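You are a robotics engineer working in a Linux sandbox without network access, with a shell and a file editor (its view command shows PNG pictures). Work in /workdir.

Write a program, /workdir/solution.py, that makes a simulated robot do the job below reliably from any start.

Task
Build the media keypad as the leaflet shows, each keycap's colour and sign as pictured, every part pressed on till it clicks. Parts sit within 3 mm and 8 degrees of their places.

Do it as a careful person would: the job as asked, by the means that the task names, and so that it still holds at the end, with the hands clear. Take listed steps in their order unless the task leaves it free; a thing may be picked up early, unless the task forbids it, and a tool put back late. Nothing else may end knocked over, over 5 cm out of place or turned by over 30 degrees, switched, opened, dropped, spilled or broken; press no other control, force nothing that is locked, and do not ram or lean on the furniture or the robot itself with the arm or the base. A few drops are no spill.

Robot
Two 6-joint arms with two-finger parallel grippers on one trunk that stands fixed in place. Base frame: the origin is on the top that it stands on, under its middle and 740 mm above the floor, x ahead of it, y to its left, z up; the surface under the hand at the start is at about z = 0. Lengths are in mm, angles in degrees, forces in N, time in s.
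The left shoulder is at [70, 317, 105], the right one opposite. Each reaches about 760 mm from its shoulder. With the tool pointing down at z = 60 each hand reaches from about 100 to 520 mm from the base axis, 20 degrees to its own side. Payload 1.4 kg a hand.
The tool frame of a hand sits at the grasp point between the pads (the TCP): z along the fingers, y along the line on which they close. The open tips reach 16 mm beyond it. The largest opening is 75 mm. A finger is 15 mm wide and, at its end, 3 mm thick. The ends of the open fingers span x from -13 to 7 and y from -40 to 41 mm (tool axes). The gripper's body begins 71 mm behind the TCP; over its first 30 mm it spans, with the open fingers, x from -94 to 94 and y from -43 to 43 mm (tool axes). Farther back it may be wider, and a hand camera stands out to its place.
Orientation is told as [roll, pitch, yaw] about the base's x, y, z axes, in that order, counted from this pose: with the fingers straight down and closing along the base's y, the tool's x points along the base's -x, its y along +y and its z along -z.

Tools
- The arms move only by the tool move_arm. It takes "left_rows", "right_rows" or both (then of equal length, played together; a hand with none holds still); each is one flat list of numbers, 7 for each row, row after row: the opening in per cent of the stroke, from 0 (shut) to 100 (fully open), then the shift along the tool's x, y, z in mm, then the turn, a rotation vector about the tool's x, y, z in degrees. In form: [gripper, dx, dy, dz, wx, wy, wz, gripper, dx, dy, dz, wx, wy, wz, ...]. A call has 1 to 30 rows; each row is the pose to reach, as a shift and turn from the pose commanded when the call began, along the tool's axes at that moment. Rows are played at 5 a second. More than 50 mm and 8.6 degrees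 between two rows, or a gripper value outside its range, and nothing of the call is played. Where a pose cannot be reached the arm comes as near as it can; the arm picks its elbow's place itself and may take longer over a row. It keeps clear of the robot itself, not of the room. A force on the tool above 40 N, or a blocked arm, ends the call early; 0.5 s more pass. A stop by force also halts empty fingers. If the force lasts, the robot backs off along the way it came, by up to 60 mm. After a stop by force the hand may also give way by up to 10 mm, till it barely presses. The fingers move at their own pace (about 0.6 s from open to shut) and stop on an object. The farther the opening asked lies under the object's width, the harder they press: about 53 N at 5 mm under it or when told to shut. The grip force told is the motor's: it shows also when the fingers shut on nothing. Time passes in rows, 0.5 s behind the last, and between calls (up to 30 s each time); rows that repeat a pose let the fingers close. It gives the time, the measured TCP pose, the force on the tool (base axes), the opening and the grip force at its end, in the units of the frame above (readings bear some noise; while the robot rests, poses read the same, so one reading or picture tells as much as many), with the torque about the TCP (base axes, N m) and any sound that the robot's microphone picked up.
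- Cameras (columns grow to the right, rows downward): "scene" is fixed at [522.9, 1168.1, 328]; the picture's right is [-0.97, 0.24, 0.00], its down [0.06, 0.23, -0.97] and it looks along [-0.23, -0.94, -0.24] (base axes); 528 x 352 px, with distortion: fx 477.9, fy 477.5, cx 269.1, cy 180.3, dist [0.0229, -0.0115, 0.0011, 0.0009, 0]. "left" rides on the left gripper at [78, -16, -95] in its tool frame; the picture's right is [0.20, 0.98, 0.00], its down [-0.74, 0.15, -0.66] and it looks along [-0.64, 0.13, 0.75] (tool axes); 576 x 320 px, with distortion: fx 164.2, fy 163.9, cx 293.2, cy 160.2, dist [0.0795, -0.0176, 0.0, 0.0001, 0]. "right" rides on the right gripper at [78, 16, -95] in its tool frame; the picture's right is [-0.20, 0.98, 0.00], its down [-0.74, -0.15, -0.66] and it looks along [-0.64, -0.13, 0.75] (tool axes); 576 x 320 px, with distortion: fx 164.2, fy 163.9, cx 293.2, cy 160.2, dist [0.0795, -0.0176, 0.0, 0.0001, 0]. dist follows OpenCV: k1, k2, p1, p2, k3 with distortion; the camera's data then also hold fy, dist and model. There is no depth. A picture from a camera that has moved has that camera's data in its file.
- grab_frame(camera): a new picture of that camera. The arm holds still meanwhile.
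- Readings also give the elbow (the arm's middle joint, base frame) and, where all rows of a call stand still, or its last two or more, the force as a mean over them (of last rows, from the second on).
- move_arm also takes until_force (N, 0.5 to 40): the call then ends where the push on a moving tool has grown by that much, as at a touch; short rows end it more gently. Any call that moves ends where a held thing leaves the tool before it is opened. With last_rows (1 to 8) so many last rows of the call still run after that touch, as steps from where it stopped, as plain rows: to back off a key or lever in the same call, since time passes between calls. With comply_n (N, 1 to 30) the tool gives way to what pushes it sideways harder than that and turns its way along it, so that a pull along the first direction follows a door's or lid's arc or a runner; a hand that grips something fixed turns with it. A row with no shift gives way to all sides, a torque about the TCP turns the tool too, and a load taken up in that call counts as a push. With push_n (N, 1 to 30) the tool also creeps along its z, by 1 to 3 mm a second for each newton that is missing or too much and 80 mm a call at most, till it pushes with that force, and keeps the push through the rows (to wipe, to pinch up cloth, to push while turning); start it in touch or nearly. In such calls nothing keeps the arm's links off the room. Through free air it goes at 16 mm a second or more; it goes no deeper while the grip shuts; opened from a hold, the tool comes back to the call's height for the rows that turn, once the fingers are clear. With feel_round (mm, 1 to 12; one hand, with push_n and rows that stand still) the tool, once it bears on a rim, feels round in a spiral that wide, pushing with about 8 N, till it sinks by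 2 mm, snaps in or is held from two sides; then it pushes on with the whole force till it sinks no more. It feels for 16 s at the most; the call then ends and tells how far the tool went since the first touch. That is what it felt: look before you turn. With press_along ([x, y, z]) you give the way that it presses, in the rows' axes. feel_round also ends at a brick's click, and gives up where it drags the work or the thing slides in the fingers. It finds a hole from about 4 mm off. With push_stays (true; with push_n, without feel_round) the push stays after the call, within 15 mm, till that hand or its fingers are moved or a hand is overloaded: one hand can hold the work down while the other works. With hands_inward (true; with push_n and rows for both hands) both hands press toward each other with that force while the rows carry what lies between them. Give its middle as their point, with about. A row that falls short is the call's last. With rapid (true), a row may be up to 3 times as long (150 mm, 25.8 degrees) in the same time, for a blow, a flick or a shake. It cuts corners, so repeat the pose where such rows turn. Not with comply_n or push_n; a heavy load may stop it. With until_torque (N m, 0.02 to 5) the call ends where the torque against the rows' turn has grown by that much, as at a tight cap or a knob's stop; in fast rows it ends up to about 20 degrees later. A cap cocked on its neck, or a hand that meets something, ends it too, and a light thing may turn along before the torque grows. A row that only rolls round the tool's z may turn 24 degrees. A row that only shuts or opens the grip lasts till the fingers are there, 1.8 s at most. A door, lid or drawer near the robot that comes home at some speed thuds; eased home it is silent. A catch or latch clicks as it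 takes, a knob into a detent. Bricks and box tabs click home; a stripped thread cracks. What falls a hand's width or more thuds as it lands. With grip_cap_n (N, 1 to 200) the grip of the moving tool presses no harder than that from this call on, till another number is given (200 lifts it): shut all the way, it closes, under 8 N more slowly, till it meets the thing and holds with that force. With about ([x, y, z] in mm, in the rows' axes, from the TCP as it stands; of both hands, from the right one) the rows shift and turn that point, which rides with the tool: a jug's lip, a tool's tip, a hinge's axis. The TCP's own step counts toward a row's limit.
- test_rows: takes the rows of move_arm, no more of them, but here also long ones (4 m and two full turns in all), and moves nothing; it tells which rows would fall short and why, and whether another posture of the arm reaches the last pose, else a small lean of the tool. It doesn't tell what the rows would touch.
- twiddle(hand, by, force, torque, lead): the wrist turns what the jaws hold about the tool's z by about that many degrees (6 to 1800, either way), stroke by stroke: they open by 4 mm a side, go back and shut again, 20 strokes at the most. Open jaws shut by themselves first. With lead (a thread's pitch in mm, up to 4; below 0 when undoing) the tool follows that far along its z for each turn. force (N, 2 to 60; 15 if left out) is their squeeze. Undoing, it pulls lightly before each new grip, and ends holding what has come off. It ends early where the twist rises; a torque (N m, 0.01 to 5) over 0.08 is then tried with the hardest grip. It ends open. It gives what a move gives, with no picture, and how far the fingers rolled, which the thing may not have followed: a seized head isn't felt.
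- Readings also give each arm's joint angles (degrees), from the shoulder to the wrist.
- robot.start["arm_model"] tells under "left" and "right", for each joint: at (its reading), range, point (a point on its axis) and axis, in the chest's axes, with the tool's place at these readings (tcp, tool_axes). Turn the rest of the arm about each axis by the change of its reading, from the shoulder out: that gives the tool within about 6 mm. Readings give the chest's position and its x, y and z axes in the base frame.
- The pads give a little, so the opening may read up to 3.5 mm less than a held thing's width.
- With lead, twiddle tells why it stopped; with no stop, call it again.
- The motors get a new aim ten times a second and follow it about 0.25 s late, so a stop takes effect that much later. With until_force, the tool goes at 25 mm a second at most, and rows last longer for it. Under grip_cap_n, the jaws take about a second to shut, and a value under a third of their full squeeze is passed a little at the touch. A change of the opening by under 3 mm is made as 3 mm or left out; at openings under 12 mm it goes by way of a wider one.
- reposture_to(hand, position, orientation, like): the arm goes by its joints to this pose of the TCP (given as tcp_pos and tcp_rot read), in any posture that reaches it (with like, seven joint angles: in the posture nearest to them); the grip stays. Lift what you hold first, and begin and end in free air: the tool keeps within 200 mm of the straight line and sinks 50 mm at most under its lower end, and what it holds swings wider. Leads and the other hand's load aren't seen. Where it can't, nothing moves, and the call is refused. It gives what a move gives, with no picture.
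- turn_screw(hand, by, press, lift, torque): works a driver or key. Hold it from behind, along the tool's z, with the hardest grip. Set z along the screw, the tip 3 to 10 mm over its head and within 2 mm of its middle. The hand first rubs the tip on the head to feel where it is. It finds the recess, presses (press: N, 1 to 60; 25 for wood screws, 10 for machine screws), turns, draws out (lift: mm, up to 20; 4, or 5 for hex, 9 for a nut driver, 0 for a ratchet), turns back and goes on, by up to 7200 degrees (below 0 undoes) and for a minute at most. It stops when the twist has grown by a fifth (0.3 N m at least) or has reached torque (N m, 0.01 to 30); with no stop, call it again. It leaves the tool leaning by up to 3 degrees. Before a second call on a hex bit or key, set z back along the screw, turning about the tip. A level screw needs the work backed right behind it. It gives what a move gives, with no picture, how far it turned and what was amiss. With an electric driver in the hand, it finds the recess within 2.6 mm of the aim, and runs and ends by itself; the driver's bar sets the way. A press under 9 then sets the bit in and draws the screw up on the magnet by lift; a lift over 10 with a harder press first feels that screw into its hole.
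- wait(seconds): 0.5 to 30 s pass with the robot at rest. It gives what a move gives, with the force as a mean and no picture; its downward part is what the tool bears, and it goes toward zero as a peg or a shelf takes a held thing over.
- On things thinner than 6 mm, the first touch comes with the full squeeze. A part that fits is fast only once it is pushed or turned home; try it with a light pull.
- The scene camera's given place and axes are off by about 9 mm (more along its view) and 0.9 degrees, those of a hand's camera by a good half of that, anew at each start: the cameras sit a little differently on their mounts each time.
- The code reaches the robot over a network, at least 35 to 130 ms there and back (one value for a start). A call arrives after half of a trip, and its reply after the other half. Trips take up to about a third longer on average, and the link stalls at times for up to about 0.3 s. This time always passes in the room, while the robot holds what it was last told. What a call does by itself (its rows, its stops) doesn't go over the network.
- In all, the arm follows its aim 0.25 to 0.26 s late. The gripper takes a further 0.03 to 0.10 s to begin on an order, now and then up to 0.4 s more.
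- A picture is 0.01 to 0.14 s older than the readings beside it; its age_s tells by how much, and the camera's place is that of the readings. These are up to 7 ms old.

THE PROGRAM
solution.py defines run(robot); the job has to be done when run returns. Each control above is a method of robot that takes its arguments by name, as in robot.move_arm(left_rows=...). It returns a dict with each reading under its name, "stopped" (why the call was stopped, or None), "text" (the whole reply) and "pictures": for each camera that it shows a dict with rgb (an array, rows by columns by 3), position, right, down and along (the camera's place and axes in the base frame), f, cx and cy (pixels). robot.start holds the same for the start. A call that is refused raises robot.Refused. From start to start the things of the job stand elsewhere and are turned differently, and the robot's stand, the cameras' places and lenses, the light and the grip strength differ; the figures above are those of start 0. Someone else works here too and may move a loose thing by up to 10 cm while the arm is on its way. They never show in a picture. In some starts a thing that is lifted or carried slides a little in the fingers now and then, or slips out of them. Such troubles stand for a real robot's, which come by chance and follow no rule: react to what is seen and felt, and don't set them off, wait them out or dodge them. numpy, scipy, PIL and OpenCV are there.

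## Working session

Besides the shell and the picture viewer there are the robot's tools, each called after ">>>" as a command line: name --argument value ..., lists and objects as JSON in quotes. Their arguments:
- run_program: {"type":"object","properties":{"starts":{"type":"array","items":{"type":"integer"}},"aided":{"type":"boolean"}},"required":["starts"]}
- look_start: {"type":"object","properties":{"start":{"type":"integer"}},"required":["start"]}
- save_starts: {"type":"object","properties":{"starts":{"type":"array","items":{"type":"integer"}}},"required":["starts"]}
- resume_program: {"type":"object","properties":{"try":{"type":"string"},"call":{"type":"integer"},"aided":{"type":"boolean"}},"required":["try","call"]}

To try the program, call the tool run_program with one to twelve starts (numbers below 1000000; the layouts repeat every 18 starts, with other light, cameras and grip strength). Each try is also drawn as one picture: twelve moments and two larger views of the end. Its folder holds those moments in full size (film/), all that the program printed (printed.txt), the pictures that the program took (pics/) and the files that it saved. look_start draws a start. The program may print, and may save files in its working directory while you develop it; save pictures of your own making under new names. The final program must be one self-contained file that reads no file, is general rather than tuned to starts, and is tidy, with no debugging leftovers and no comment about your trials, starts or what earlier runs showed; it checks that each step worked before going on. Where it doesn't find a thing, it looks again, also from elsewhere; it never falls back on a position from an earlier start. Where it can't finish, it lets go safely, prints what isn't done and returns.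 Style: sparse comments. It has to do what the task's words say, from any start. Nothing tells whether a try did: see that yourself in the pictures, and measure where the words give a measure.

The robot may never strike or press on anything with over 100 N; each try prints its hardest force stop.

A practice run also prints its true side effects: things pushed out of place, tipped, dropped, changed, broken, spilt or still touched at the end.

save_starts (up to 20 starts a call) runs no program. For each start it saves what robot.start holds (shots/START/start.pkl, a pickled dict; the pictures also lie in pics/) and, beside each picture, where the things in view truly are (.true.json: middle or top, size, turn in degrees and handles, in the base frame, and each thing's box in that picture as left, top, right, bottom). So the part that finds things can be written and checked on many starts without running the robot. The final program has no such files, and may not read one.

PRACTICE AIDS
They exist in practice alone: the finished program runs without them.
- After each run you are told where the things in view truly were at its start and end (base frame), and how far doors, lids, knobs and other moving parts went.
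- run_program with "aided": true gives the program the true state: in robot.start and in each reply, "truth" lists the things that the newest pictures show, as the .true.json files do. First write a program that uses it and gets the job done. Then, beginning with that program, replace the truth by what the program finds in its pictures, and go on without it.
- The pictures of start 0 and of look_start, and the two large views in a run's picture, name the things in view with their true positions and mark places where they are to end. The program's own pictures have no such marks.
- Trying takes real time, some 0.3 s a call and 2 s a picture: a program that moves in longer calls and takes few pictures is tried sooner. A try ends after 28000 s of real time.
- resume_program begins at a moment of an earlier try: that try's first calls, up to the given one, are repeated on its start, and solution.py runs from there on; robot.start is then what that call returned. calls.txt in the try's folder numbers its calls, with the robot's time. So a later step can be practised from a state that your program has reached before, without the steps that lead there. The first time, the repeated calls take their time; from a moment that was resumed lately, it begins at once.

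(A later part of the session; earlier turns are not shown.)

```bash
cd /workdir; cat src/f_kinds.py src/f_things.py src/g_room.py src/h_survey.py
```

```text
class Kind:
    """A sort of part: its shape, its looks, the ways it can lie and where it is held."""

    def __init__(self, name, model, looks, rests, core, tips, fold=1, foot=0.0, home=0, never=None, enough=0.3):
        self.name, self.model, self.fold, self.foot, self.never, self.enough = name, model, fold, foot, never, enough
        self.upper = Model([piece for piece in model.pieces if piece.high[2] > 0])
        self.low, self.high = model.corners.min(0), model.corners.max(0)
        self.middle, self.radius = (self.low + self.high) / 2, norm(self.high - self.low) / 2
        self.rests, self.home = [spin(*rest) for rest in rests], spin(home, 0, 0)[2, :3]
        self.core, self.tips, self.looks = core, tips, list(looks)
        disc, ring = circle(9, 8, n=6), circle(9, 2 * self.radius + 10)
        self.probes = [(look, weight * sign, points) for look, weight in looks.items()
                       for sign, points in ((1, disc), (-1, ring))]

    def bottom(self, pose):
        return place(pose, self.model.corners)[:, 2].min()

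    def centre(self, pose):
        return place(pose, self.middle)

    def sighted(self, pose, eye, spot, floor, sunk=False):
        """The pose shifted to lie on a floor, on the line of sight to a spot."""
        height = floor + self.centre(pose)[2] - (pose[2, 3] if sunk else self.bottom(pose))
        return shift(*eye + (spot - eye) * (height - eye[2]) / (spot[2] - eye[2]) - self.centre(pose)) @ pose

    def settled(self, pose):
        """The pose it falls into when let go on the table, and by how many degrees."""
        ups = [(rest @ spin(0, 0, a))[2, :3] for rest in self.rests for a in range(0, 360, 360 // self.fold)]
        fall = min((swing(pose[:3, :3] @ up, Z) for up in ups), key=norm)
        pose = nudge(pose, np.r_[0, 0, 0, fall])
        return shift(0, 0, -self.bottom(pose)) @ pose, norm(fall)


SWITCH = Kind("switch", switch_model(), {"red": 1, "grey": 1, "other": 1}, [(0, 0, 0), (79, 0, 0), (113, 0, 0)],
              core=(15.6, 15.6, 2.8), tips=-1.0, fold=4, foot=6.2)
CAPS = [Kind(colour + " keycap", cap_model(colour), {colour: 1},
             [(0, 0, 0), (105, 0, 0), (-105, 0, 0), (0, 105, 0), (0, -105, 0), (180, 0, 0)],
             core=(18, 18, 4.4), tips=2.0, never="red" if colour == "white" else None, enough=0.25)
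        for colour in SIGNS]
DISPLAY = Kind("display", display_model(), {"black": 1, "other": 0.5},
               [(24, 0, 0), (0, 0, 0), (90, 0, 0), (-90, 0, 0), (-59, 0, 0), (180, 0, 0), (0, 90, 0), (0, -90, 0)],
               core=(34, 20, 9.8), tips=3.0, foot=6.6, home=15, enough=0.25)
KNOB = Kind("knob", knob_model(), {"copper": 1}, [(0, 0, 0), (90, 0, 0)], core=(22, 22, 13.3), tips=4.0, fold=24,
            enough=0.62)
KINDS = [SWITCH, *CAPS, DISPLAY, KNOB]


class Site:
    """A part's place in the case, and how far above it a part that misses comes to rest."""

    def __init__(self, name, kind, at, seat, entry, clear):
        self.name, self.kind, self.pose, self.entry, self.clear = name, kind, shift(*at, seat), entry, clear
        self.in_row = at in HOLES
        self.pieces = [piece.moved(self.pose) for piece in kind.upper.pieces]


SITES = [Site(f"switch {i + 1}", SWITCH, at, 0.0, 6.2, 8) for i, at in enumerate(HOLES)]
SITES += [Site(kind.name, kind, at, 6.6, 3.7, 12) for kind, at in zip(CAPS, HOLES)]
SITES += [Site("display", DISPLAY, SLOT_BODY, 0.0, 6.6, 8.5), Site("knob", KNOB, SHAFT, 2.0, 9.2, 11)]


class Part:
    """A loose part, where it is thought to lie."""

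    def __init__(self, kind, pose):
        self.kind, self.merit = kind, 1.0
        self.lay(pose)

    def lay(self, pose):
        self.pose, self.centre, self.block = pose, self.kind.centre(pose), prism(place(pose, self.kind.model.corners))

    def refine(self):
        return self


class Sighting(Part):
    """A part as one view shows it: the best of all the ways it could lie at a spot."""

    def __init__(self, kind, view, spot, floors):
        self.kind, self.view, self.eye, self.leans = kind, view, view.pose[:3, 3], False
        self.ground = ["table"] + ["orange"] * (kind is not KNOB)
        self.ground += ["tray"] * any(height in (TRAY_FLOOR, CASE_HEIGHT) for height, _ in floors)
        self.around = spot + np.array(circle(-7, 2 * kind.radius + 10) + circle(9, 2 * kind.radius + 10))
        reach = int(view.lens.f * 0.6 * kind.radius / norm(spot - self.eye)) + 1
        self.trials = []
        for floor in floors:
            patch = Patch(view, self.model(floor), self.around, 1, self.ground)
            for rest in kind.rests:
                flat = abs(rest[2, 2]) > 0.999
                for yaw in range(0, 360 // kind.fold if flat else 360, 15) if rest[2, 2] > 0.999 or not floor[1] else ():
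                    pose = kind.sighted(spin(0, 0, yaw) @ rest, self.eye, spot, *floor)
                    score, step = patch.slide(pose, reach)
                    pose = kind.sighted(pose, self.eye, view.beneath(view.pixels(spot) + step, spot[2]), *floor)
                    self.trials.append((score, pose, floor, patch))
        self.trials.sort(key=lambda trial: -trial[0])
        self.take(*self.trials[0][1:])

    def model(self, floor):
        return self.kind.upper if floor[1] else self.kind.model

    def take(self, pose, floor, patch):
        kind = self.kind
        self.lay(pose)
        self.floor, self.merit = floor, patch.merit(pose)
        if kind.never:
            top = place(pose, circle(kind.high[2], 4))
            self.merit -= float(self.view.sample(self.view.looks[kind.never], top[None]).mean())

    def fit(self, pose, floor, tilt, plan):
        guess = self.kind.sighted(pose, self.eye, self.kind.centre(pose), *floor)
        fit = Fit(self.model(floor), [self.view], guess, (8, 8, 0.2 + tilt / 20, tilt, tilt, 30), plan,
                  around=self.around, ground=self.ground)
        fit.floor = floor
        fit.cost += 0.1 * fit.area * (fit.pose[2, 2] < 0.8) - 0.5 * fit.patches[0].slide(fit.pose, 0)[0]
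        return fit

    def refine(self):
        """Fits the likeliest different poses closely, at rest and leaning."""
        chosen = []
        for upright in (True, False):
            group = []
            for _, pose, floor, _ in self.trials:
                if len(group) < 6 and (pose[2, 2] > 0.8) == upright and all(
                        floor != other or norm(offset(pose, near)[3:]) > 25 for near, other in group):
                    group.append((pose, floor))
            chosen += group
        fits = sorted((self.fit(*trial, 1, ((1, 8),)) for trial in chosen), key=lambda fit: fit.cost)
        resting = fits[0]
        for _ in range(2):
            fits = [self.fit(fit.pose, fit.floor, 15, ((1, 6),)) for fit in fits[:4]]
        leaning = min(fits, key=lambda fit: fit.cost)
        self.leans = leaning.cost < resting.cost - 0.12 * resting.area - 8
        self.found = leaning if self.leans else resting
        self.resting, self.leaning = resting, leaning
        self.take(self.found.pose, self.found.floor, self.found.patches[0])
        return self
def at_height(z, places):
    return [(x, y, z) for x, y in places]


def case_probes(filled=0):
    holes = at_height(CASE_HEIGHT, HOLES[filled:] + [SLOT])
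    plain = at_height(CASE_HEIGHT, [(x, y) for x in (14, 54) for y in (-20, 0, 20)] + [(x, 0) for x, _ in HOLES[:3]])
    return [("grey", 1, border(CASE_HEIGHT, 118, 78)), ("grey", -0.5, border(CASE_HEIGHT, 140, 100)),
            ("table", 0.5, border(0, 146, 106)), ("grey", 0.5, plain), ("dark", -0.5, plain),
            ("dark", len(holes) / 7, holes)]


def holder_probes():
    return [("orange", 1, border(12, 192, 88, 8)), ("orange", -1, border(12, 218, 114, 8))]


def tray_probes():
    return [("grey", 1, border(6, 214, 114, 8)), ("table", 1, border(4, 244, 144, 8)),
            ("paper", -0.5, border(6, 150, 90, 4))]


def leaflet_face():
    """The printed face's frame in the leaflet's own: x along its foot, y up its slope."""
    return shift(0, -96, 0) @ spin(63, 0, 0)


def leaflet_probes():
    def rim(side, low, high):
        return place(leaflet_face(), [(x, low, 0) for x in np.linspace(-200, 200, 12)]
                     + [(x, y, 0) for x in (-side, side) for y in (40, 100, 160, 220, 280)]
                     + [(x, high, 0) for x in (-100, 0, 100)])

    return [("paper", 1, rim(204, 6, 290)), ("paper", -1, rim(218, -8, 306)),
            ("table", 0.5, [(x, -108, 0) for x in np.linspace(-200, 200, 12)])]
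def finger_points():
    """One finger's surface, with y counted outward from its pad."""
    points = []
    for z in (16.8, 13, 10, 7, 4, 0, -5, -12, -20, -30, -42, -52):
        back, front, inner, outer, rear = (np.interp(z, FINGER[:, 0], column) for column in FINGER.T[1:])
        for share in np.linspace(0, 1, 5 if z > 5 else 7):
            x = front + (back - front) * share
            points += [(x, inner, z), (x, outer + (rear + 1 - outer) * share, z)]
    return np.array(points)


def box_points(low, high, counts):
    return np.array(list(itertools.product(*(np.linspace(*ends) for ends in zip(low, high, counts)))))


TIPS = finger_points()
BODY = np.vstack([box_points((-94, -43, -150), (-20, 43, -71), (3, 3, 3)),
                  box_points((-20, -60, -101), (30, 60, -66), (2, 4, 2)),
                  box_points((64, -30, -110), (94, -2, -80), (2, 2, 2)),
                  circle(-170, 120, n=8), circle(-240, 120, n=8)])
OUTLINE = np.vstack([BODY, box_points((-4, -20, 16), (8, 20, 16), (2, 2, 1)), oblong(-50, 72, 90, (-28, 0))])
HEADROOM = 50.0


def fingers_at(*widths):
    return np.vstack([TIPS * (1, side, 1) + (0, side * width / 2, 0) for width in widths for side in (1, -1)])


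class Block:
    """A box that the hand keeps clear of."""

    def __init__(self, pose, low, high, margin=0.0):
        low, high = np.array(low, float), np.array(high, float)
        self.pose = pose @ shift(*(low + high) / 2)
        self.inward, self.half, self.margin = inverse(self.pose), (high - low) / 2, margin

    def gap(self, points):
        beyond = np.abs(place(self.inward, points)) - self.half
        return float((np.linalg.norm(np.maximum(beyond, 0), axis=1) + np.minimum(beyond.max(1), 0)).min()) - self.margin

    def under(self, points, aside):
        """The height of an upright block, widened a little, beneath each point."""
        within = (np.abs(place(self.inward, points))[:, :2] < self.half[:2] + aside).all(1)
        return within * (self.pose[2, 3] + self.half[2])


def prism(points):
    (x, y), (w, d), yaw = cv2.minAreaRect(np.float32(points[:, :2]))
    return Block(shift(x, y, 0) @ spin(0, 0, yaw), (-w / 2, -d / 2, 0), (w / 2, d / 2, points[:, 2].max()))


def gap(blocks, points):
    return min(block.gap(points) for block in blocks)


class Stuck(Exception):
    """A step could not be done."""


class Room:
    """What stands on the table, and the ways past it."""

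    def __init__(self, hand):
        self.hand, self.arm, self.low, self.parts = hand, hand.arm, {}, []
        self.tall = {"pole": Block(np.eye(4), (-1, -1, 0), (1, 1, 600), 52),
                     "base": Block(shift(*self.arm.root), (-1, -1, 0), (1, 1, 165), 66)}
        self.dice = np.random.default_rng(0)

    def allows(self, q, pose, slack=0.0):
        return (self.arm.room(q) > 4 - slack / 3 and 14 - slack < q[2] < 147 + slack / 2
                and gap(self.tall.values(), place(pose, OUTLINE)) > -slack)

    def reaches(self, *poses):
        return all(self.allows(self.hand.joints(pose), pose) for pose in poses)

    def blocks(self, near, without=None):
        blocks = sum(self.low.values(), [part.block for part in self.parts if part is not without])
        return [block for block in blocks if block.gap([near]) < 170]

    @staticmethod
    def headroom(blocks, points, aside):
        """How far the points can go straight down."""
        points = points[points[:, 2] < points[:, 2].min() + 40]
        return float((points[:, 2] - np.max([0 * points[:, 2]] + [b.under(points, aside) for b in blocks], 0)).min())

    def floor(self, point):
        tops = [self.low[name][0] for name in ("case", "holder", "tray") if name in self.low]
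        return max([0.0] + [2 * top.half[2] for top in tops if top.gap([np.r_[point[:2], 2]]) < 0])

    def floors(self, kind, eye, spot):
        """What a part seen at a spot could lie on, and whether it would be sunk into it."""
        floors = []
        for height in (0, TRAY_FLOOR, HOLDER_HEIGHT, CASE_HEIGHT):
            point = eye + (spot - eye) * (height + 6 - eye[2]) / (spot[2] - eye[2])
            if any(abs(self.floor(point + aside) - height) < 0.1 for aside in circle(0, 10, n=6)):
                floors += [(height, sunk) for sunk in (False, True) if not sunk or kind.foot and height > 10]
        return floors or [(0, False)]

    def unhidden(self, view, spot):
        """The view without those pixels of the holder that may lie in front of a spot beside it."""
        if "holder" not in self.low or not -5 < self.low["holder"][0].gap([spot * (1, 1, 0.6)]) < 30:
            return view
        view, rays = copy.copy(view), view.lens.rays @ view.pose[:3, :3].T
        distance = np.hypot(rays[..., 0], rays[..., 1]) * (HOLDER_HEIGHT - view.pose[2, 3]) / np.minimum(rays[..., 2], -0.05)
        nearer = distance < norm((spot - view.pose[:3, 3])[:2]) + 3
        orange = cv2.morphologyEx(np.uint8(view.looks["orange"] > 0.5), cv2.MORPH_OPEN, np.ones((5, 5), np.uint8))
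        view.valid = view.valid * ~(nearer & (cv2.dilate(orange, np.ones((3, 3), np.uint8)) > 0))
        return view

    def above(self, pose, load=()):
        """The pose lifted until the fingertips and their load pass over everything low."""
        lowest = place(pose, np.vstack([OUTLINE, *load]))[:, 2].min()
        return shift(0, 0, max(HEADROOM - lowest, 0)) @ pose

    def free(self, start, goal, points, floor):
        for q in np.linspace(start, goal, int(np.abs(goal - start).max() / 3) + 3)[1:-1]:
            pose = self.hand.gauge.hand(q, 0)
            if not self.allows(q, pose, 6) or place(pose, points)[:, 2].min() < floor:
                return False
        return True

    def route(self, start, goal, load):
        points = np.vstack([OUTLINE, *load])
        floor = min([HEADROOM] + [place(self.hand.gauge.hand(q, 0), points)[:, 2].min() for q in (start, goal)]) - 4
        if self.free(start, goal, points, floor):
            return [goal]
        for spread in np.linspace(2, 25, 400):
            via = start + (goal - start) * self.dice.uniform(0.2, 0.8) + self.dice.normal(0, spread, 6)
            if self.free(via, goal, points, floor) and self.free(start, via, points, floor):
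                return [via, goal]
        raise Stuck("no clear way for the arm")

    def lift(self, load=()):
        """Straight up out of the low things, as far as the arm reaches."""
        hand = self.hand
        for share in (1, 0.7, 0.4):
            pose = nudge(hand.pose, share * offset(self.above(hand.pose, load), hand.pose))
            if pose[2, 3] < hand.pose[2, 3] + 4:
                return True
            if self.allows(hand.joints(pose), pose, 8):
                return hand.go([pose], stride=14)
        return True

    def travel(self, pose, load=()):
        hand = self.hand
        if not self.lift(load):
            return False
        aims = hand.aims(self.route(hand.q, hand.joints(pose), load), 34)
        return hand.send(aims + aims[-1:])

    def lookout(self, point, distance, yaw, pitch, beyond, load):
        """A pose near the one asked from which the hand's camera sees a point well, or None."""
        facing = shift(*point) @ spin(0, 0, heading(point - self.arm.root))
        options = itertools.product(range(-20, 41, 10), (1, 0.6, 0), (0, 40, 80, -40), (0, 25, -25, 70, -70))
        for lean, share, back, aside in sorted(options, key=lambda o: abs(o[0] - pitch) + abs(yaw) * (1 - o[1]) / 2
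                                               + abs(o[2]) / 3 + abs(o[3])):
            pose = (facing @ shift(-back, 0, 0) @ spin(0, -lean, 0) @ spin(0, 0, yaw * share + aside)
                    @ shift(beyond, 0, distance) @ DOWN)
            pose = self.above(pose, load)
            if self.reaches(pose):
                return pose
        return None


class Survey:
    """Finds the things on the table, and gauges the arm on the case and the holder."""

    HEIGHTS = {"case": CASE_HEIGHT, "holder": HOLDER_HEIGHT}
    ENOUGH = {"case": 0.5, "holder": 0.6, "tray": 0.68, "leaflet": 0.3}

    def __init__(self, robot):
        self.robot, self.hand = robot, Hand(robot)
        self.room, self.gauge = Room(self.hand), self.hand.gauge
        self.scene = View(robot.start["pictures"]["scene"])
        self.views, self.places, self.seated, self.held, self.dropped = [], {}, [], None, False
        self.probes = {"case": case_probes(), "holder": holder_probes(), "tray": tray_probes(),
                       "leaflet": leaflet_probes()}
        self.grid = np.dstack(np.meshgrid(np.arange(0.0, 800, 5), np.arange(0.0, 800, 5), [0], indexing="ij"))
        self.green = np.zeros(self.grid.shape[:2], np.float32)

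    @property
    def load(self):
        return [place(self.held.pose, self.held.kind.model.corners)] if self.held else []

    def look(self):
        view = self.hand.look()
        self.views = self.views[-11:] + [view]
        near = np.linalg.norm(self.grid - view.pose[:3, 3], axis=2) < 420
        self.green = np.maximum(self.green, near * view.sample(view.looks["table"] * view.valid, self.grid))
        return view

    def look_at(self, point, distance, yaw=0, pitch=10, beyond=20):
        pose = self.room.lookout(np.asarray(point, float), distance, yaw, pitch, beyond, self.load)
        if pose is not None:
            self.room.travel(pose, self.load)
        return self.look()

    def sweep(self, yaw=0):
        """Views of all the table within reach."""
        for reach, headings in ((220, (60, 15, -30, -70)), (400, (-15, 15, 45)), (560, (40, 15))):
            for towards in headings:
                yield self.look_at(self.room.arm.root + turn(Z * (towards + yaw / 5)) @ X * reach, 100, yaw)

    def seek(self, name, views, near=None, radius=130):
        """The likeliest place of a large thing, with its score."""
        centre, radius = (self.room.arm.root, 700) if near is None else (near[:3, 3], radius)
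        yaws = np.arange(0, 360 if name in ("case", "leaflet") else 180, 4)
        if name in self.gauge.marks:
            yaws = heading(self.places[name][:3, 0]) + np.arange(-44, 45, 4)
        rough = search(views, self.probes[name], centre, radius, 5.0, yaws)[0][1]
        return self.adjust(name, views, rough, 12)

    def adjust(self, name, views, pose, radius):
        return search(views, self.probes[name], pose[:3, 3], radius, 1.5, heading(pose[:3, 0]) + np.arange(-5, 5.1))[0]

    def set(self, name, pose, margin=10):
        self.places[name] = pose = level(pose, self.HEIGHTS.get(name, 0)) if name != "case" else pose
        foot = level(pose, 0)
        if name == "leaflet":
            self.room.tall[name] = Block(foot @ leaflet_face(), (-210, 0, -120), (210, 297, 0), margin)
            self.room.low[name] = [Block(foot, (-210, -96, 0), (210, 96, 3))]
        elif name == "tray":
            self.room.low[name] = [Block(foot, (-115, -65, 0), (115, 65, TRAY_FLOOR))]
            self.room.low[name] += [Block(foot, (x - w, y - d, 0), (x + w, y + d, 9)) for x, y, w, d in (
                (113, 0, 3, 65), (-113, 0, 3, 65), (0, 63, 115, 3), (0, -63, 115, 3))]
        elif name == "holder":
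            self.room.low[name] = [Block(foot, (-102, -50, 0), (102, 50, HOLDER_HEIGHT))]
        else:
            self.room.low[name] = [Block(foot, (-64, -44, 0), (64, 44, CASE_HEIGHT)),
                                   Block(foot @ shift(*SHAFT, 0), (-3, -3, 0), (3, 3, 28.5))]
            self.room.low[name] += [prism(place(pose @ site.pose, site.kind.model.corners)) for site in self.seated]

    def guesses(self, name):
        if name in self.places:
            yield self.places[name]
        scene = View(self.robot.grab_frame(camera="scene")["pictures"]["scene"], self.scene.lens)
        for views in itertools.chain([[scene], [self.hand.locate(view) for view in self.views]], zip(self.sweep())):
            score, pose = self.seek(name, views) if views else (0, None)
            if score > 0.7 * self.ENOUGH[name]:
                yield pose

    def find(self, name):
        """Sees a large thing from the hand: where it was last seen, else anywhere."""
        for pose in self.guesses(name):
            for _ in range(3):
                view = self.look_at(pose[:3, 3], *((70, 0, 10, 20) if name == "case" else (100, 0, 15, 0)))
                score, found = self.seek(name, [view], pose)
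                if score < 0.7 * self.ENOUGH[name]:
                    break
                if score > self.ENOUGH[name] and norm(offset(found, pose)[:2]) < 50:
                    self.set(name, level(found, self.HEIGHTS.get(name, 0)))
                    return view
                pose = found
        raise Stuck(f"the {name} is not to be seen")

    def fit(self, name, view, pose, slack):
        """The case's or the holder's pose near a guess, with what lies on them left out."""
        view = copy.copy(view)
        if self.held:
            view.hide(self.held.kind.model.pieces, view.hand @ self.held.pose, 2)
        if name == "holder":
            other = cv2.morphologyEx(np.uint8(view.looks["other"] > 0.5), cv2.MORPH_OPEN, np.ones((5, 5), np.uint8))
            view.valid = view.valid * (1 - cv2.dilate(other, np.ones((7, 7), np.uint8)))
        model = holder_model() if name == "holder" else case_model(sum((site.pieces for site in self.seated), []))
        guess = level(pose, self.HEIGHTS[name])
        return Fit(model, [view], guess, slack, ((2, 10), (1, 10)), around=place(guess, model.corners))

    def calibrate(self, name, view):
        """Lets the gauge learn from one view of the case or the holder."""
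        score, rough = self.adjust(name, [view], self.places[name], 40)
        if score > 0.8 * self.ENOUGH[name]:
            turns = (0,) if name in self.gauge.marks or name == "case" else (0, 180)
            fit = min((self.fit(name, view, rough @ spin(0, 0, a), (8, 3)) for a in turns), key=lambda fit: fit.cost)
            self.gauge.learn(name, self.HEIGHTS[name], view, fit)
            for known in self.gauge.marks:
                self.set(known, self.gauge.mark(known))

    def track(self, name, view):
        """Follows a large thing in a view; false if it is not where it was."""
        score, rough = self.adjust(name, [view], self.places[name], 9)
        if score < 0.8 * self.ENOUGH[name]:
            return False
        if name in self.HEIGHTS:
            slack = (4, 4, 0.4, 0.15, 0.15, 2) if name == "case" else (3, 3, 0.1, 0.05, 0.05, 1)
            fits = [self.fit(name, view, pose, slack) for pose in (self.places[name], rough)]
            self.tracked = min(fits, key=lambda fit: fit.cost / fit.area)
            self.set(name, self.tracked.pose)
        return True

    def see_leaflet(self, margin):
        score, pose = self.seek("leaflet", [self.hand.locate(view) for view in self.views], self.places.get("leaflet"))
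        if score > self.ENOUGH["leaflet"]:
            self.set("leaflet", pose, margin)

    def begin(self):
        for name in self.probes:
            score, pose = self.seek(name, [self.scene])
            if score > 0.8 * self.ENOUGH[name]:
                self.set(name, level(pose, self.HEIGHTS.get(name, 0)), 50)
        for name, shots in (("case", ((60, 70, 0, 35), (60, -70, 10, 35), (45, 0, -10, 30))),
                            ("holder", ((70, -60, 25, 20), (70, 60, 25, 20)))):
            self.calibrate(name, self.find(name))
            self.see_leaflet(25)
            for shot in shots:
                self.calibrate(name, self.look_at(self.places[name][:3, 3], *shot))
        self.find("tray")
        self.see_leaflet(10)
        for view in self.views[-4:]:
            self.notice(self.hand.locate(view), KINDS)

    def plausible(self, view, spot, kind):
        eye = view.pose[:3, 3]
        return (norm(spot - eye) < 300 and view.shows(spot + circle(0, 1.6 * kind.radius)) > 0.75
                and gap(self.room.tall.values(), np.linspace(eye, spot, 12)[3:]) > 0
                and all(norm((spot - place(self.places["case"], site.pose[:3, 3]))[:2]) > site.kind.radius + 3
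                        for site in self.seated))

    def notice(self, view, kinds, centre=None, radius=170):
        """Renews the list of loose parts from a view."""
        centre = view.beneath(view.lens.centre + (0, 40), 9) if centre is None else centre
        eye, found = view.pose[:3, 3], []
        for kind in kinds:
            for score, pose in search([view], kind.probes, centre, radius, 2.5, [0], 10):
                spot = pose[:3, 3] + 9 * Z
                if score > 0.25 and self.plausible(view, spot, kind) and (
                        self.dropped or self.room.low["case"][0].gap([spot]) > 3):
                    found.append(Sighting(kind, self.room.unhidden(view, spot), spot, self.room.floors(kind, eye, spot)))
        found = sorted((part for part in found if part.merit > part.kind.enough), key=lambda part: -part.merit)
        old = [part for part in self.room.parts if not (
            part.kind in kinds and np.abs(part.centre - centre)[:2].max() < radius - 8
            and norm(part.centre - eye) < 210 and self.plausible(view, part.centre, part.kind))]
        self.room.parts = []
        for part in found + old:
            if all(norm((part.centre - other.centre)[:2]) > (part.kind.radius + other.kind.radius) / 2
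                   for other in self.room.parts):
                self.room.parts.append(part)
        return [part for part in found if part in self.room.parts]
```

```bash
cd /workdir; cat src/i_plan.py src/j_job.py src/z_run.py
```

```text
def hand_frame(closing, pitch):
    """The hand's attitude that closes along a direction, pitched away from its camera."""
    down = unit(closing * closing[2] - Z)
    return frame(np.c_[np.cross(closing, down), closing, down]) @ spin(0, -pitch, 0)


PITCHES = (0, 7, -7, 14, -14, 21, -21, 28, -28, 34, -34, 40, 45, 50)
UPS = np.array([hand_frame(Y, pitch)[2, :3] for pitch in PITCHES[:-1]])


class Held:
    """A part between the fingers: its pose in the hand, and whether that is known well."""

    def __init__(self, kind, pose, sure=True):
        self.kind, self.pose, self.sure = kind, pose, sure


class Grasp:
    def __init__(self, kind, core, faces, closing, pitch, aside):
        self.kind, self.core, self.faces, self.pitch = kind, core, faces, pitch
        self.width, self.skew = faces[1], angle(closing, core[:3, 1])
        attitude = hand_frame(closing, pitch)
        point = core[:3, 3] + Z * (kind.tips - faces[2] / 2 - abs(pitch) / 20) + np.cross(closing, -Z) * aside
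        self.pose = shift(*point) @ attitude @ shift(-1.85 - 6 * np.clip(pitch / 30, -1, 1), 0, -16)
        self.align = np.r_[0, 0, 0, swing(core[:3, 1], closing)]

    def held(self, hand, pose):
        """The part's pose in the hand once the fingers have squared and centred it."""
        core = inverse(pose) @ self.core
        squared_core = inverse(hand) @ pose @ core
        squared_core = nudge(squared_core, np.r_[0, -squared_core[1, 3], 0, swing(squared_core[:3, 1], Y)])
        return squared_core @ inverse(core)

    def cover(self):
        """The area of a gripped face that lies on a pad."""
        length, _, height = self.faces
        x, _, z = place(inverse(self.pose) @ self.core, FACE * (length, 0, height)).T
        return length * height * float(((z < 15.5) & (x < 7.5) & (x > z - 20)).mean())


FACE = box_points((-0.45, 0, -0.44), (0.45, 0, 0.44), (10, 1, 8))


class Planner:
    """Chooses grasps, ways into the case, and places to put a part down for a better grasp."""

    def __init__(self, survey):
        self.survey, self.room, self.hand = survey, survey.room, survey.hand
        self.failed = []

    def insertion(self, site, held):
        """The seated part's pose in the case that suits the hand best, or None."""
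        options, load = [], [place(held, site.kind.model.corners)]
        for a in range(0, 360, 360 // site.kind.fold):
            way = site.pose @ spin(0, 0, a) @ inverse(held)
            pose = self.survey.places["case"] @ way
            if (angle(way[:3, 2], -Z) < 18 and (abs(way[1, 1]) > 0.9 or not site.in_row)
                    and self.room.reaches(pose, self.room.above(pose, load))):
                options.append((abs(self.hand.joints(pose)[5]), a))
        return site.pose @ spin(0, 0, min(options)[1]) if options else None

    def candidates(self, kind, pose, exact):
        round_part = kind.fold > 4
        for a in range(0, 360, 15 if round_part else 90):
            core = pose @ spin(0, 0, a) @ shift(0, 0, kind.core[2] / 2)
            faces, axis = np.array(kind.core)[[1, 0, 2] if a % 180 == 90 else [0, 1, 2]], core[:3, 1]
            slope = 90 - angle(axis, Z)
            twists = (0,) if exact or round_part and pose[2, 2] > 0.8 else (0, 14, -14, 27, -27)
            for twist, rise in itertools.product(twists, {slope} if exact else {slope, 0, 10, -10}):
                closing = turn(Z * (heading(axis) + twist)) @ turn(-Y * rise) @ X
                if abs(rise) < 32 and angle(closing, axis) < 30:
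                    for pitch, aside in itertools.product(PITCHES, (0,) if exact else (0, 4, -4)):
                        grasp = Grasp(kind, core, faces, closing, pitch, aside)
                        grasp.inside = grasp.held(grasp.pose, pose)
                        left = math.degrees(math.acos(min((UPS @ grasp.inside[:3, :3] @ kind.home).max(), 1)))
                        grasp.direct = grasp.skew < 3 and not aside and angle(grasp.inside[:3, 2], -Z) < 15.5
                        grasp.cost = (grasp.skew / 7 + abs(pitch) / 25 + abs(rise) / 15 + abs(aside) / 3
                                      + max(left - 10, 0) / 8 + 6 * (not grasp.direct))
                        yield grasp

    def weigh(self, grasp, site, pose, blocks):
        """Adds what the surroundings cost, lifting the grasp clear of them."""
        if not self.room.reaches(grasp.pose, self.room.above(grasp.pose)):
            return math.inf
        corners = place(inverse(grasp.pose) @ pose, grasp.kind.model.corners)
        nominal, options = grasp.pose, []
        for spare, aside, extra in ((4.5, 2.5, 0), (3, 1.8, 1.5), (2.2, 1.0, 4)):
            opening = 2 * (np.abs(corners[:, 1]).max() + spare)
            points = place(nominal, np.vstack([fingers_at(opening, (opening + grasp.width) / 2, grasp.width), BODY]))
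            room = self.room.headroom(blocks, points, aside)
            lift = max(0.5 - room, 0)
            grasp.pose = shift(0, 0, lift) @ nominal
            cover = grasp.cover()
            edgy = self.room.headroom(blocks, place(nominal, fingers_at(opening)), -1) > room + 1
            if cover > 1.5:
                options.append((extra + max(22 - cover, 0) / 5 + 8 / cover + 2 * edgy, opening, lift, None if edgy else room + lift))
        if not options:
            return math.inf
        cost, grasp.opening, lift, grasp.drop = min(options, key=lambda option: option[0])
        grasp.pose = shift(0, 0, lift) @ nominal
        if grasp.direct and self.insertion(site, grasp.held(grasp.pose, pose)) is None:
            cost += 6
        steps = [offset(grasp.pose, other) for other in self.failed]
        cost += 3 * sum(norm(step[:2]) < 12 and norm(step[3:]) < 12 for step in steps)
        return grasp.cost + cost + max(12 - self.hand.arm.room(self.hand.joints(grasp.pose)), 0) / 8

    def grasp(self, site, pose, part=None, exact=False, like=None):
        """The best grasp of a part lying at a pose, or None."""
        blocks, best, lowest = self.room.blocks(pose[:3, 3], part), None, math.inf
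        grasps = list(self.candidates(site.kind, pose, exact))
        for grasp in grasps:
            grasp.cost += 0 if like is None else min(norm(offset(grasp.pose, like.pose)[3:]) / 10, 2)
        for grasp in sorted(grasps, key=lambda grasp: grasp.cost):
            if grasp.cost >= lowest:
                break
            grasp.cost = self.weigh(grasp, site, pose, blocks)
            if grasp.cost < lowest:
                best, lowest = grasp, grasp.cost
        return best

    def spots(self):
        """Free places on the table, the roomiest first."""
        root, options = self.room.arm.root, []
        green = 5 * cv2.distanceTransform(np.uint8(self.survey.green > 0.5), cv2.DIST_L2, 5)
        for reach, towards in itertools.product(range(220, 420, 20), range(-55, 70, 5)):
            spot = root + turn(Z * towards) @ X * reach
            free = min(gap(self.room.blocks(spot) + list(self.room.tall.values()), [spot + 2 * Z]), 60,
                       green[max(int(spot[0] / 5), 0), max(int(spot[1] / 5), 0)])
            if free > 25:
                tried = sum(norm((pose[:3, 3] - spot)[:2]) < 40 for pose in self.failed)
                options.append((abs(reach - 310) / 8 + norm(spot - self.hand.pose[:3, 3]) / 40 + 20 * tried - free, spot))
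        chosen = []
        for _, spot in sorted(options, key=lambda option: option[0]):
            if all(norm(spot - other) > 60 for other in chosen):
                chosen.append(spot)
        return chosen[:5]

    def put_down(self, site, held):
        """The hand's pose that leaves the part on the table as handy as can be."""
        kind, options = held.kind, []
        corners = place(held.pose, kind.model.corners)
        points = np.vstack([corners, fingers_at(self.hand.width, self.hand.width + 10)])
        for rank, spot in enumerate(self.spots()):
            blocks = self.room.blocks(spot)
            for yaw in (0, 30, -30, 60, -60, 90, -90):
                closing = turn(Z * (heading(spot - self.room.arm.root) + yaw)) @ Y
                attitudes = [hand_frame(closing, pitch) for pitch in PITCHES[:-1]]
                tried = 0
                for attitude in sorted(attitudes, key=lambda T: angle((T @ held.pose)[:3, :3] @ kind.home, Z)):
                    middle = kind.centre(attitude @ held.pose)
                    pose = shift(*(spot - middle)[:2], -place(attitude, points)[:, 2].min()) @ attitude
                    rest, fall = kind.settled(pose @ held.pose)
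                    if (tried < 2 and fall < 32 and self.room.headroom(blocks, place(pose, BODY), 8) > 8
                            and self.room.headroom(blocks, place(pose, points), 8) > -0.1
                            and self.room.reaches(pose, self.room.above(pose, [corners]))):
                        tried += 1
                        after = self.grasp(site, rest, exact=True)
                        options.append((rank + fall / 6 + abs(yaw) / 60 + (after.cost if after else 30), pose, rest))
            if options and min(option[0] for option in options) < rank + 5:
                break
        if not options:
            raise Stuck("no free place to put a part down")
        return min(options, key=lambda option: option[0])[1:]


class Mishap(Exception):
    """Something did not go as planned; the step is begun anew."""


def raised(pose, height):
    return shift(0, 0, height) @ pose


class Job:
    """Picks each part, turns it handy if need be, and presses it home."""

    def __init__(self, robot):
        self.survey = Survey(robot)
        self.hand, self.room, self.planner = self.survey.hand, self.survey.room, Planner(self.survey)

    def check(self, arrived=True):
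        if self.survey.held and self.hand.width < 1.5:
            raise Mishap("it slipped out")
        if not arrived:
            raise Mishap("the arm was stopped")

    def go(self, pose, **options):
        self.check(self.hand.go([pose], **options))

    def travel(self, pose):
        load = self.survey.load
        self.check(self.room.travel(self.room.above(pose, load), load))

    def feel(self, pose):
        """Goes down past a pose; how far above it the hand was stopped, or None."""
        for depth in (4, 7.5):
            self.go(raised(pose, -depth), stride=4, rest=1, touching=True)
            height = self.hand.pose[2, 3] - pose[2, 3]
            if height > 2 - depth:
                return height
        return None

    def wanted(self):
        return list({site.kind.name: site.kind for site in SITES if site not in self.survey.seated}.values())

    def refresh(self, near):
        """Finds the holder and the tray anew if they lay near a point."""
        for name in ("holder", "tray"):
            if self.room.low[name][0].gap([near]) < 110:
                self.survey.notice(self.survey.find(name), self.wanted())

    def choose(self, kind):
        """The handiest known part of a kind; looks round for one if none is known."""
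        def effort(part):
            tried = sum(norm((pose[:3, 3] - part.centre)[:2]) < 30 for pose in self.planner.failed)
            return norm(part.centre - self.room.arm.root) + 400 * tried - 300 * min(part.merit, 0.5)

        views = itertools.chain(self.survey.sweep(), self.survey.sweep(60))
        while not any(part.kind is kind for part in self.room.parts):
            self.hand.opening = 75
            view = next(views, None)
            if view is None:
                raise Stuck(f"no {kind.name} is to be seen")
            self.survey.notice(view, [kind])
        return min((part for part in self.room.parts if part.kind is kind), key=effort)

    def examine(self, view, kind, near):
        """The part of a kind nearest to a point, measured closely and with its neighbours noted, or None."""
        if self.room.low["holder"][0].gap([near]) < 45:
            self.survey.track("holder", view)
        for kinds, radius in (([kind], 130), (self.wanted(), 55)):
            parts = [part for part in self.survey.notice(view, kinds, near, radius) if part.kind is kind]
            if not parts:
                return None
            part = min(parts, key=lambda part: norm(part.centre - near))
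            near = part.centre
        return part.refine()

    def approach(self, site):
        """Brings the open fingers just over a part."""
        part, grasp, wide = self.choose(site.kind).refine(), None, False
        near = part.centre
        for _ in range(6):
            last, grasp = grasp, part and self.planner.grasp(site, part.pose, part, like=grasp)
            step = offset(grasp.pose, last.pose) if grasp and last else np.full(6, 99)
            if norm(step[:2]) < 8 and norm(step[3:]) < 15:
                return part, grasp
            if grasp:
                self.hand.opening, wide = grasp.opening, False
                self.travel(grasp.pose)
                tips = place(grasp.pose, fingers_at(grasp.opening))
                top = max([24] + [block.under(tips, 15).max() for block in self.room.blocks(near)])
                self.go(raised(grasp.pose, top + 4 - tips[:, 2].min()), rest=1)
                view = self.survey.look()
            elif not wide:
                self.hand.opening, wide = 75, True
                view = self.survey.look_at(near, 55, 0, 10, 30)
            else:
                break
            part = self.examine(view, site.kind, near)
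            near = part.centre if part else near
        if part:
            self.planner.failed.append(part.pose)
        else:
            self.room.parts = [other for other in self.room.parts if norm((other.centre - near)[:2]) > 15]
        self.refresh(near)
        raise Mishap("no way to grasp it" if part else "it is not where it was")

    def take(self, site):
        kind, hand = site.kind, self.hand
        part, grasp = self.approach(site)
        pose, goal, hand.opening = part.pose, grasp.pose, grasp.opening
        over = 2 * part.block.half[2] + 2.5 - place(goal, fingers_at(grasp.opening))[:, 2].min()
        self.go(raised(goal, over))
        hand.settle(raised(goal, over), 0.7, 1.5)
        self.planner.failed.append(goal)
        if grasp.drop is None:
            self.go(goal, stride=4, rest=1, touching=True)
            height, error = hand.pose[2, 3] - goal[2, 3], 0
        else:
            height = self.feel(raised(goal, -grasp.drop))
            height = error = -3 if height is None else height
        if height > 3.5:
            raise Mishap("a finger met something")
        touch = hand.q, hand.side, place(hand.pose, (1.85, 0, 16))
        pose = kind.sighted(pose, part.eye, part.centre, part.floor[0] + error, part.floor[1])
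        goal = shift(*(pose - part.pose)[:3, 3]) @ goal
        self.go(goal, stride=4)
        hand.settle(goal, 1.3, 0.5, 4)
        hand.grip(0)
        if hand.width < 1.5:
            hand.grip(grasp.opening)
            raise Mishap("the fingers shut on nothing")
        self.planner.failed.pop()
        self.room.parts.remove(part)
        held = self.survey.held = Held(kind, grasp.held(hand.pose, pose), -2.2 < hand.width - grasp.width < 0.3)
        level_part = not part.leans and pose[2, 2] > 0.99
        self.measure_hold(self.survey.look(), (3, 0.3, 0.2, 0.5, 0.7 if level_part else 4, 0.7))
        held.sure &= not part.leans or kind is DISPLAY
        if grasp.drop is not None:
            self.survey.gauge.touch(*touch, touch[2][2] - error)
        self.check(self.room.lift(self.survey.load))

    def measure_hold(self, view, slack):
        """Fits the held part in a view; the slack runs across, along the closing line, and down."""
        held, axes = self.survey.held, hand_frame(view.hand[:3, 1], 0)[:3, :3]
        stiffness = np.kron(np.eye(2), axes) @ np.diag(1 / np.square(slack)) @ np.kron(np.eye(2), axes.T)
        guess = view.hand @ held.pose
        around = place(guess, held.kind.model.corners)
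        fit = min((Fit(held.kind.model, [view], shift(*axes[:, 0] * aside) @ guess, stiffness, ((1, 12),), guess, around)
                   for aside in (0, 2, -2)), key=lambda fit: fit.cost)
        held.pose = inverse(view.hand) @ fit.pose
        return fit, offset(fit.pose, guess)

    def set_down(self, site):
        held, hand = self.survey.held, self.hand
        pose, rest = self.planner.put_down(site, held)
        self.travel(pose)
        self.go(raised(pose, 7), stride=15)
        height = self.feel(pose)
        if height is not None and height > 6:
            self.planner.failed.append(pose)
            raise Mishap("something lies in the way")
        self.go(raised(hand.pose, 0.5))
        self.let_go(10)
        self.room.parts.append(Part(held.kind, rest))

    def let_go(self, more):
        self.survey.held = None
        self.hand.grip(self.hand.width + more)

    def see_case(self):
        """A view in which the case has been measured; None if it had to be sought."""
        view = self.survey.look()
        if self.survey.track("case", view):
            return view
        self.survey.track("case", self.survey.find("case"))
        return None

    def insert(self, site):
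        """Puts the held part into its place; false if it has to be grasped anew."""
        held, hand, places, over_it = self.survey.held, self.hand, self.survey.places, False

        def goal(height):
            return places["case"] @ raised(seat, height) @ inverse(held.pose)

        for _ in range(5):
            seat = self.planner.insertion(site, held.pose) if held.sure else None
            if seat is None:
                return False
            if not over_it:
                self.travel(goal(0))
                if self.see_case() is None:
                    continue
            self.go(goal(site.clear + 2), rest=1)
            view = self.see_case()
            over_it = view is not None
            if not over_it:
                continue
            self.follow_hold(view)
            for height in sorted({site.clear, site.entry + 1.8}, reverse=True):
                self.go(goal(height))
                hand.settle(goal(height), 0.45, 1.0, 7)
            hand.snapped = False
            self.go(goal(-3), stride=4, rest=1, touching=True)
            height = (inverse(places["case"] @ seat) @ hand.pose @ held.pose)[2, 3]
            if hand.snapped or height < 0.62 * site.entry:
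                self.fasten(site)
                return True
            self.follow_hold(self.survey.look())
            self.go(raised(hand.pose, site.clear + 2 - height), stride=6)
        return False

    def follow_hold(self, view):
        """Checks that the part still sits in the fingers as it did."""
        held = self.survey.held
        before = held.pose
        _, step = self.measure_hold(view, (1.5, 0.3, 1.5, 0.5, 3, 0.7))
        if norm(step[:3]) < 0.7 and norm(step[3:]) < 5:
            held.pose = before

    def push(self):
        for force in (20, 30):
            if not self.hand.snapped:
                self.check(self.hand.stay(7, push_n=force))
        self.hand.stay(8, push_n=1)

    def fasten(self, site):
        """Presses a part that has entered its place till it clicks, at first as it is held."""
        hand, kind = self.hand, site.kind
        if kind is not SWITCH or hand.snapped:
            self.push()
        else:
            self.go(raised(hand.pose, 0.3))
        self.let_go(7)
        top = self.survey.places["case"] @ site.pose @ shift(0, 0, kind.high[2])
        if not hand.snapped:
            closing = unit(hand.pose[:3, 1] * (1, 1, 0))
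            poses = [shift(*top[:3, 3]) @ hand_frame(closing, pitch) @ shift(-1.85, 0, -16.8) for pitch in PITCHES[:5]]
            pose = next((pose for pose in poses if self.room.reaches(pose)), poses[0])
            self.go(raised(hand.pose, pose[2, 3] + 7 - hand.pose[2, 3]), stride=8)
            hand.grip(0)
            self.go(raised(pose, 5))
            hand.settle(raised(pose, 5), 0.8, 1.5, 4)
            self.go(raised(pose, -2), stride=4, touching=True)
            if hand.pose[2, 3] < pose[2, 3] + 4:
                self.push()
            if not hand.snapped and not -2 < hand.pose[2, 3] - pose[2, 3] < 1.3:
                self.survey.dropped = True
                self.room.parts.append(Part(kind, self.survey.places["case"] @ site.pose))
                raise Mishap("it did not go home")
        self.survey.seated.append(site)
        self.survey.dropped = False
        self.survey.probes["case"] = case_probes(min(len(self.survey.seated), 6))
        self.survey.set("case", self.survey.places["case"])
        self.room.lift()

    def recover(self):
        held = self.survey.held
        if held and self.hand.width < 1.5:
            self.survey.held, self.survey.dropped = None, True
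            self.room.parts.append(Part(held.kind, held.kind.settled(self.hand.pose @ held.pose)[0]))
        self.room.lift(self.survey.load)

    def mount(self, site):
        for _ in range(16):
            try:
                if self.survey.held is None:
                    self.take(site)
                if self.insert(site):
                    return
                self.set_down(site)
            except Mishap as mishap:
                print(f"{site.name}: {mishap}; trying again")
                self.recover()
        raise Stuck(f"the {site.name} could not be fitted")

    def withdraw(self):
        """Puts down what is held and leaves the hand clear."""
        try:
            if self.survey.held:
                self.set_down(SITES[len(self.survey.seated)])
        except (Mishap, Stuck):
            self.let_go(10)
        self.room.lift()
        self.hand.go([raised(self.hand.pose, 40)])

    def work(self):
        try:
            self.survey.begin()
            for site in SITES:
                self.mount(site)
        except Stuck as stuck:
            print(f"Stopped: {stuck}.")
        self.withdraw()
        missing = [site.name for site in SITES if site not in self.survey.seated]
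        print("Not fitted: " + ", ".join(missing) if missing else "The keypad is built.")


def run(robot):
    Job(robot).work()
```

```bash
cd /workdir; cat dev/view.py dev/lib.py dev/rec.py
```

```text
import sys,pickle,cv2,numpy as np
def load(run): return pickle.load(open(f'/workdir/runs/{run}/log.pkl','rb'))
def sheet(ims,cols,path='/workdir/dev/v.png'):
    h=max(i.shape[0] for i in ims); w=max(i.shape[1] for i in ims)
    ims=[cv2.copyMakeBorder(i,0,h-i.shape[0],0,w-i.shape[1],0) for i in ims]
    while len(ims)%cols: ims.append(np.zeros_like(ims[0]))
    g=np.vstack([np.hstack(ims[i:i+cols]) for i in range(0,len(ims),cols)])
    cv2.imwrite(path,np.ascontiguousarray(g[:,:,::-1]))
def lab(im,t):
    im=np.ascontiguousarray(im).copy(); cv2.putText(im,str(t),(3,14),0,0.5,(255,0,255),1); return im
def zoom(im,x,y,w,h,k):
    return cv2.warpAffine(im,np.array([[k,0,-(x-w/2)*k],[0,k,-(y-h/2)*k]],float),(int(w*k),int(h*k)),flags=cv2.INTER_CUBIC)
if __name__=='__main__':
    L=load(sys.argv[1])['log']
    idx=[int(a) for a in sys.argv[2:]] or range(len(L))
    sheet([lab(L[i]['pic']['rgb'][::-1,::-1],f"{i} {L[i]['tag']}") for i in idx],3)
def proj(pic,P):
    P=np.atleast_2d(P)-pic['position']; z=P@pic['along']; x=P@pic['right']/z; y=P@pic['down']/z
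    k1,k2,p1,p2,k3=pic['dist']; r=x*x+y*y; m=1+k1*r+k2*r*r
    return np.c_[pic['cx']+pic['f']*(x*m+2*p1*x*y+p2*(r+2*x*x)),pic['cy']+pic['fy']*(y*m+p1*(r+2*y*y)+2*p2*x*y)]
def pics(run):
    return [(i+1,o['pictures']['left']['rgb']) for i,(n,k,o) in enumerate(load(run)['log']) if n=='grab_frame' and 'left' in o['pictures']]
def crops(run,calls,cols=4,w=110,h=90,k=4,dy=0,dx=0):
    P=dict(pics(run)); sheet([lab(zoom(np.ascontiguousarray(P[c][::-1,::-1]),283+dx,185+dy,w,h,k),c) for c in calls],cols)
import os; os.environ["OPENBLAS_NUM_THREADS"]="1"
import sys,pickle,time
sys.path.insert(0,'/workdir/dev')
import view as V
for f in ('a_geom','b_models','c_fit','d_arm','d_view','e_hand','f_kinds','f_things','g_room','h_survey','i_plan','j_job'): exec(open(f'/workdir/src/{f}.py').read(),globals())
np.set_printoptions(precision=2,suppress=True,linewidth=170)
cv2.setNumThreads(1)
_l={}

class PView:
    def __init__(s,pic,pose=None):
        k=(pic['f'],pic['cx']); 
        if k not in _l: _l[k]=Lens(pic)
        s.lens=_l[k]; s.rgb=pic['rgb'].astype(np.float32)
        s.pose=frame(squared(np.c_[pic['right'],pic['down'],pic['along']]),pic['position']) if pose is None else pose
        s.valid=np.ones(s.lens.shape,np.float32); s.ground=s.valid.copy(); s.light=1.0
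    def pixels(s,P): return s.lens.project(place(inverse(s.pose),P))
def toolT(r): return frame(Rotation.from_euler('xyz',r['left_tcp_rot'],degrees=True).as_matrix()@np.diag([-1.,1,-1]),r['left_tcp_pos'])
def show(fit,k=4,i=0):
    p=fit.patches[i]; m,w,dr,_,_=p.compare(fit.pose)
    im=np.hstack([p.rgb,dr*(0.3+0.7*w[...,None]),128+2*m*w[...,None]]).clip(0,255).astype(np.uint8)
    return cv2.resize(im[::-1,::-1],None,fx=k,fy=k,interpolation=cv2.INTER_NEAREST)
def calibrate(build,g,groups,poses,free,rounds=5,soft=30,sig=1.0,rot=0.05,every=3,P0=None):
    """groups: list of lists of views sharing one pose; build(g) or build(g,view)"""
    g=np.array(g,float); g0=g.copy(); poses=list(poses); n=len(free); P0=P0 or list(poses)
    B=(lambda g,k:build(g,k)) if build.__code__.co_argcount==2 else (lambda g,k:build(g))
    for it in range(rounds):
        S=np.eye(n)/sig**2; b=(g0-g)[free]/sig**2; tot=0; back=[]
        for k,vs in enumerate(groups):
            H=np.zeros((n+6,n+6)); r=np.zeros(n+6)
            for v in vs:
                m=B(g,v); ms=[]
                for j in free:
                    gg=g.copy(); gg[j]+=0.1; ms.append(B(gg,v))
                p=Patch(v,m,poses[k],7); e,w,_,_,cl=p.compare(poses[k]); use=(w>0)&(cl<0.995)
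                J=[]
                for mm in ms:
                    p.model=mm; J.append((e-p.compare(poses[k])[0])[use]/0.1)
                p.model=m
                for j in range(6):
                    h=0.1 if j<3 else 0.1*57/m.radius
                    J.append((e-p.compare(nudge(poses[k],np.eye(6)[j]*h))[0])[use]/h)
                J=np.stack(J,-1); er=(e[use]**2).sum(1)/soft**2; W=1/(1+er)/NOISE**2
                JW=(J*W[:,None,None]).reshape(-1,n+6); H+=JW.T@J.reshape(-1,n+6); r+=JW.T@e[use].ravel(); tot+=np.log1p(er).sum()
            K=np.diag([.05]*3+[rot]*3); r[n:]+=K@offset(P0[k],poses[k])
            Hi=np.linalg.inv(H[n:,n:]+K); S+=H[:n,:n]-H[:n,n:]@Hi@H[n:,:n]; b+=r[:n]-H[:n,n:]@Hi@r[n:]; back.append((Hi,H[n:,:n],r[n:]))
        d=np.linalg.solve(S+0.5*np.eye(n),b)*1.3; g[free]+=d
        poses=[nudge(T,Hi@(1.3*r-Hc@d)) for T,(Hi,Hc,r) in zip(poses,back)]
        if it%every==0 or it==rounds-1: print(it,round(tot),g,flush=True)
    print('sd',np.sqrt(np.diag(np.linalg.inv(S))))
    return g,poses
def wire(v,m,T,k=4):
    im=cv2.resize(v.rgb.astype(np.uint8),None,fx=k,fy=k,interpolation=cv2.INTER_CUBIC)
    for p in m.pieces:
        u=(v.pixels(place(T,p.points))+.5)*k-.5
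        for a,b in p.edges: cv2.line(im,tuple(u[a].astype(int)),tuple(u[b].astype(int)),(255,0,0) if p.paints[0]!='mask' else (0,0,255))
    return im[::-1,::-1]
exec(open('/workdir/dev/rec.py').read())
LAY=pickle.load(open('/workdir/dev/layouts.pkl','rb'))
def tr(s,name,z=0): return [shift(o[1],o[2],z)@spin(0,0,o[4]) for o in LAY[s%18] if o[0]==name]
DOWN=spin(0,180,0); BIG=((8,6),(4,6),(2,5),(1,8))
class Replay:
    """walks a log, keeping a Hand's state"""
    def __init__(s,run):
        s.D=V.load(run); s.start=s.D['start']; s.h=Hand(s); s.i=0; s.tags={n[0]:n[1:] for n in s.D['notes']}
    def grab_frame(s,camera): return s.D['log'][s.i][2]
    def __iter__(s):
        for s.i,(n,k,o) in enumerate(s.D['log']):
            if n=='grab_frame':
                if 'left' in o['pictures']: yield s.i+1,s.tags.get(s.i+1,(None,))[0]
            elif 'left_tcp_pos' in o: s.h.note(o,s.h.q)
def repose(h,v):
    v.hand=h.gauge.hand(v.q,v.side); v.pose=v.hand@h.mount; return v
import glob
def TL(s):
    return LAY[s%18]
def surveyed(run):
    """Survey with all logged views; gauge learnt from case and holder; M maps truth to gauge frame"""
    R=Replay(run); s=int(run.split('start')[1]); S=Survey(R); R.h=S.hand; S.truth={}; S.calls=[]
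    for n,t in (('case','keypad case'),('holder','switch holder')): S.set(n,(tr(s,t) or [S.seek(n,[S.scene])])[0] if n=='case' else HOLD(s,R),50)
    for c,tag in R:
        v=S.look(); v.call=c; k=len(S.views)
        for t in R.D['log'][c-1][2].get('truth',[]):
            if k<14: S.truth.setdefault(t['name'],{})[tuple(np.round(np.array(t['centre'])/12))]=t
        if k<=4: S.measure('case',case_model(),CASE_HEIGHT,v)
        elif k<=7:
            if 'holder' not in S.gauge.marks:
                p=S.places['holder']; S.set('holder',p if abs(wrap(heading(p[:3,0])+135))<90 else p@spin(0,0,180))
            S.measure('holder',holder_model(),12,v)
    for v in S.views: S.hand.locate(v)
    S.M=level(S.gauge.mark('case')@inverse(tr(s,'keypad case',CASE_HEIGHT)[0]),0); S.s=s; S.run=run
    S.truth={k:list(v.values()) for k,v in S.truth.items()}
    return S
RUNS=[d.split('/')[-1] for d in sorted(glob.glob('/workdir/runs/01[67]_*'))]

def HOLD(s,R):
    for n,k,o in R.D['log']:
        for t in o.get('truth',[]):
            if t['name']=='switch holder': return shift(*t['centre'][:2],0)@spin(0,0,t['yaw'])
import pickle as _pk, time as _tm
np.set_printoptions(precision=2,suppress=True,linewidth=190)
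class Rec:
    def __init__(s,robot):
        s._r=robot; s.start=robot.start; s.Refused=robot.Refused; s.log=[]; s.notes=[]
    def __getattr__(s,name):
        f=getattr(s._r,name)
        def call(**kw):
            o=f(**kw); s.log.append((name,kw,o)); return o
        return call
    def note(s,*a): s.notes.append((len(s.log),)+a)
    def save(s): _pk.dump(dict(start=s.start,log=s.log,notes=s.notes),open('log.pkl','wb'))
def read_pose(r): return frame(Rotation.from_euler('xyz',r['left_tcp_rot'],degrees=True).as_matrix()@np.diag([-1.,1,-1]),r['left_tcp_pos'])
```

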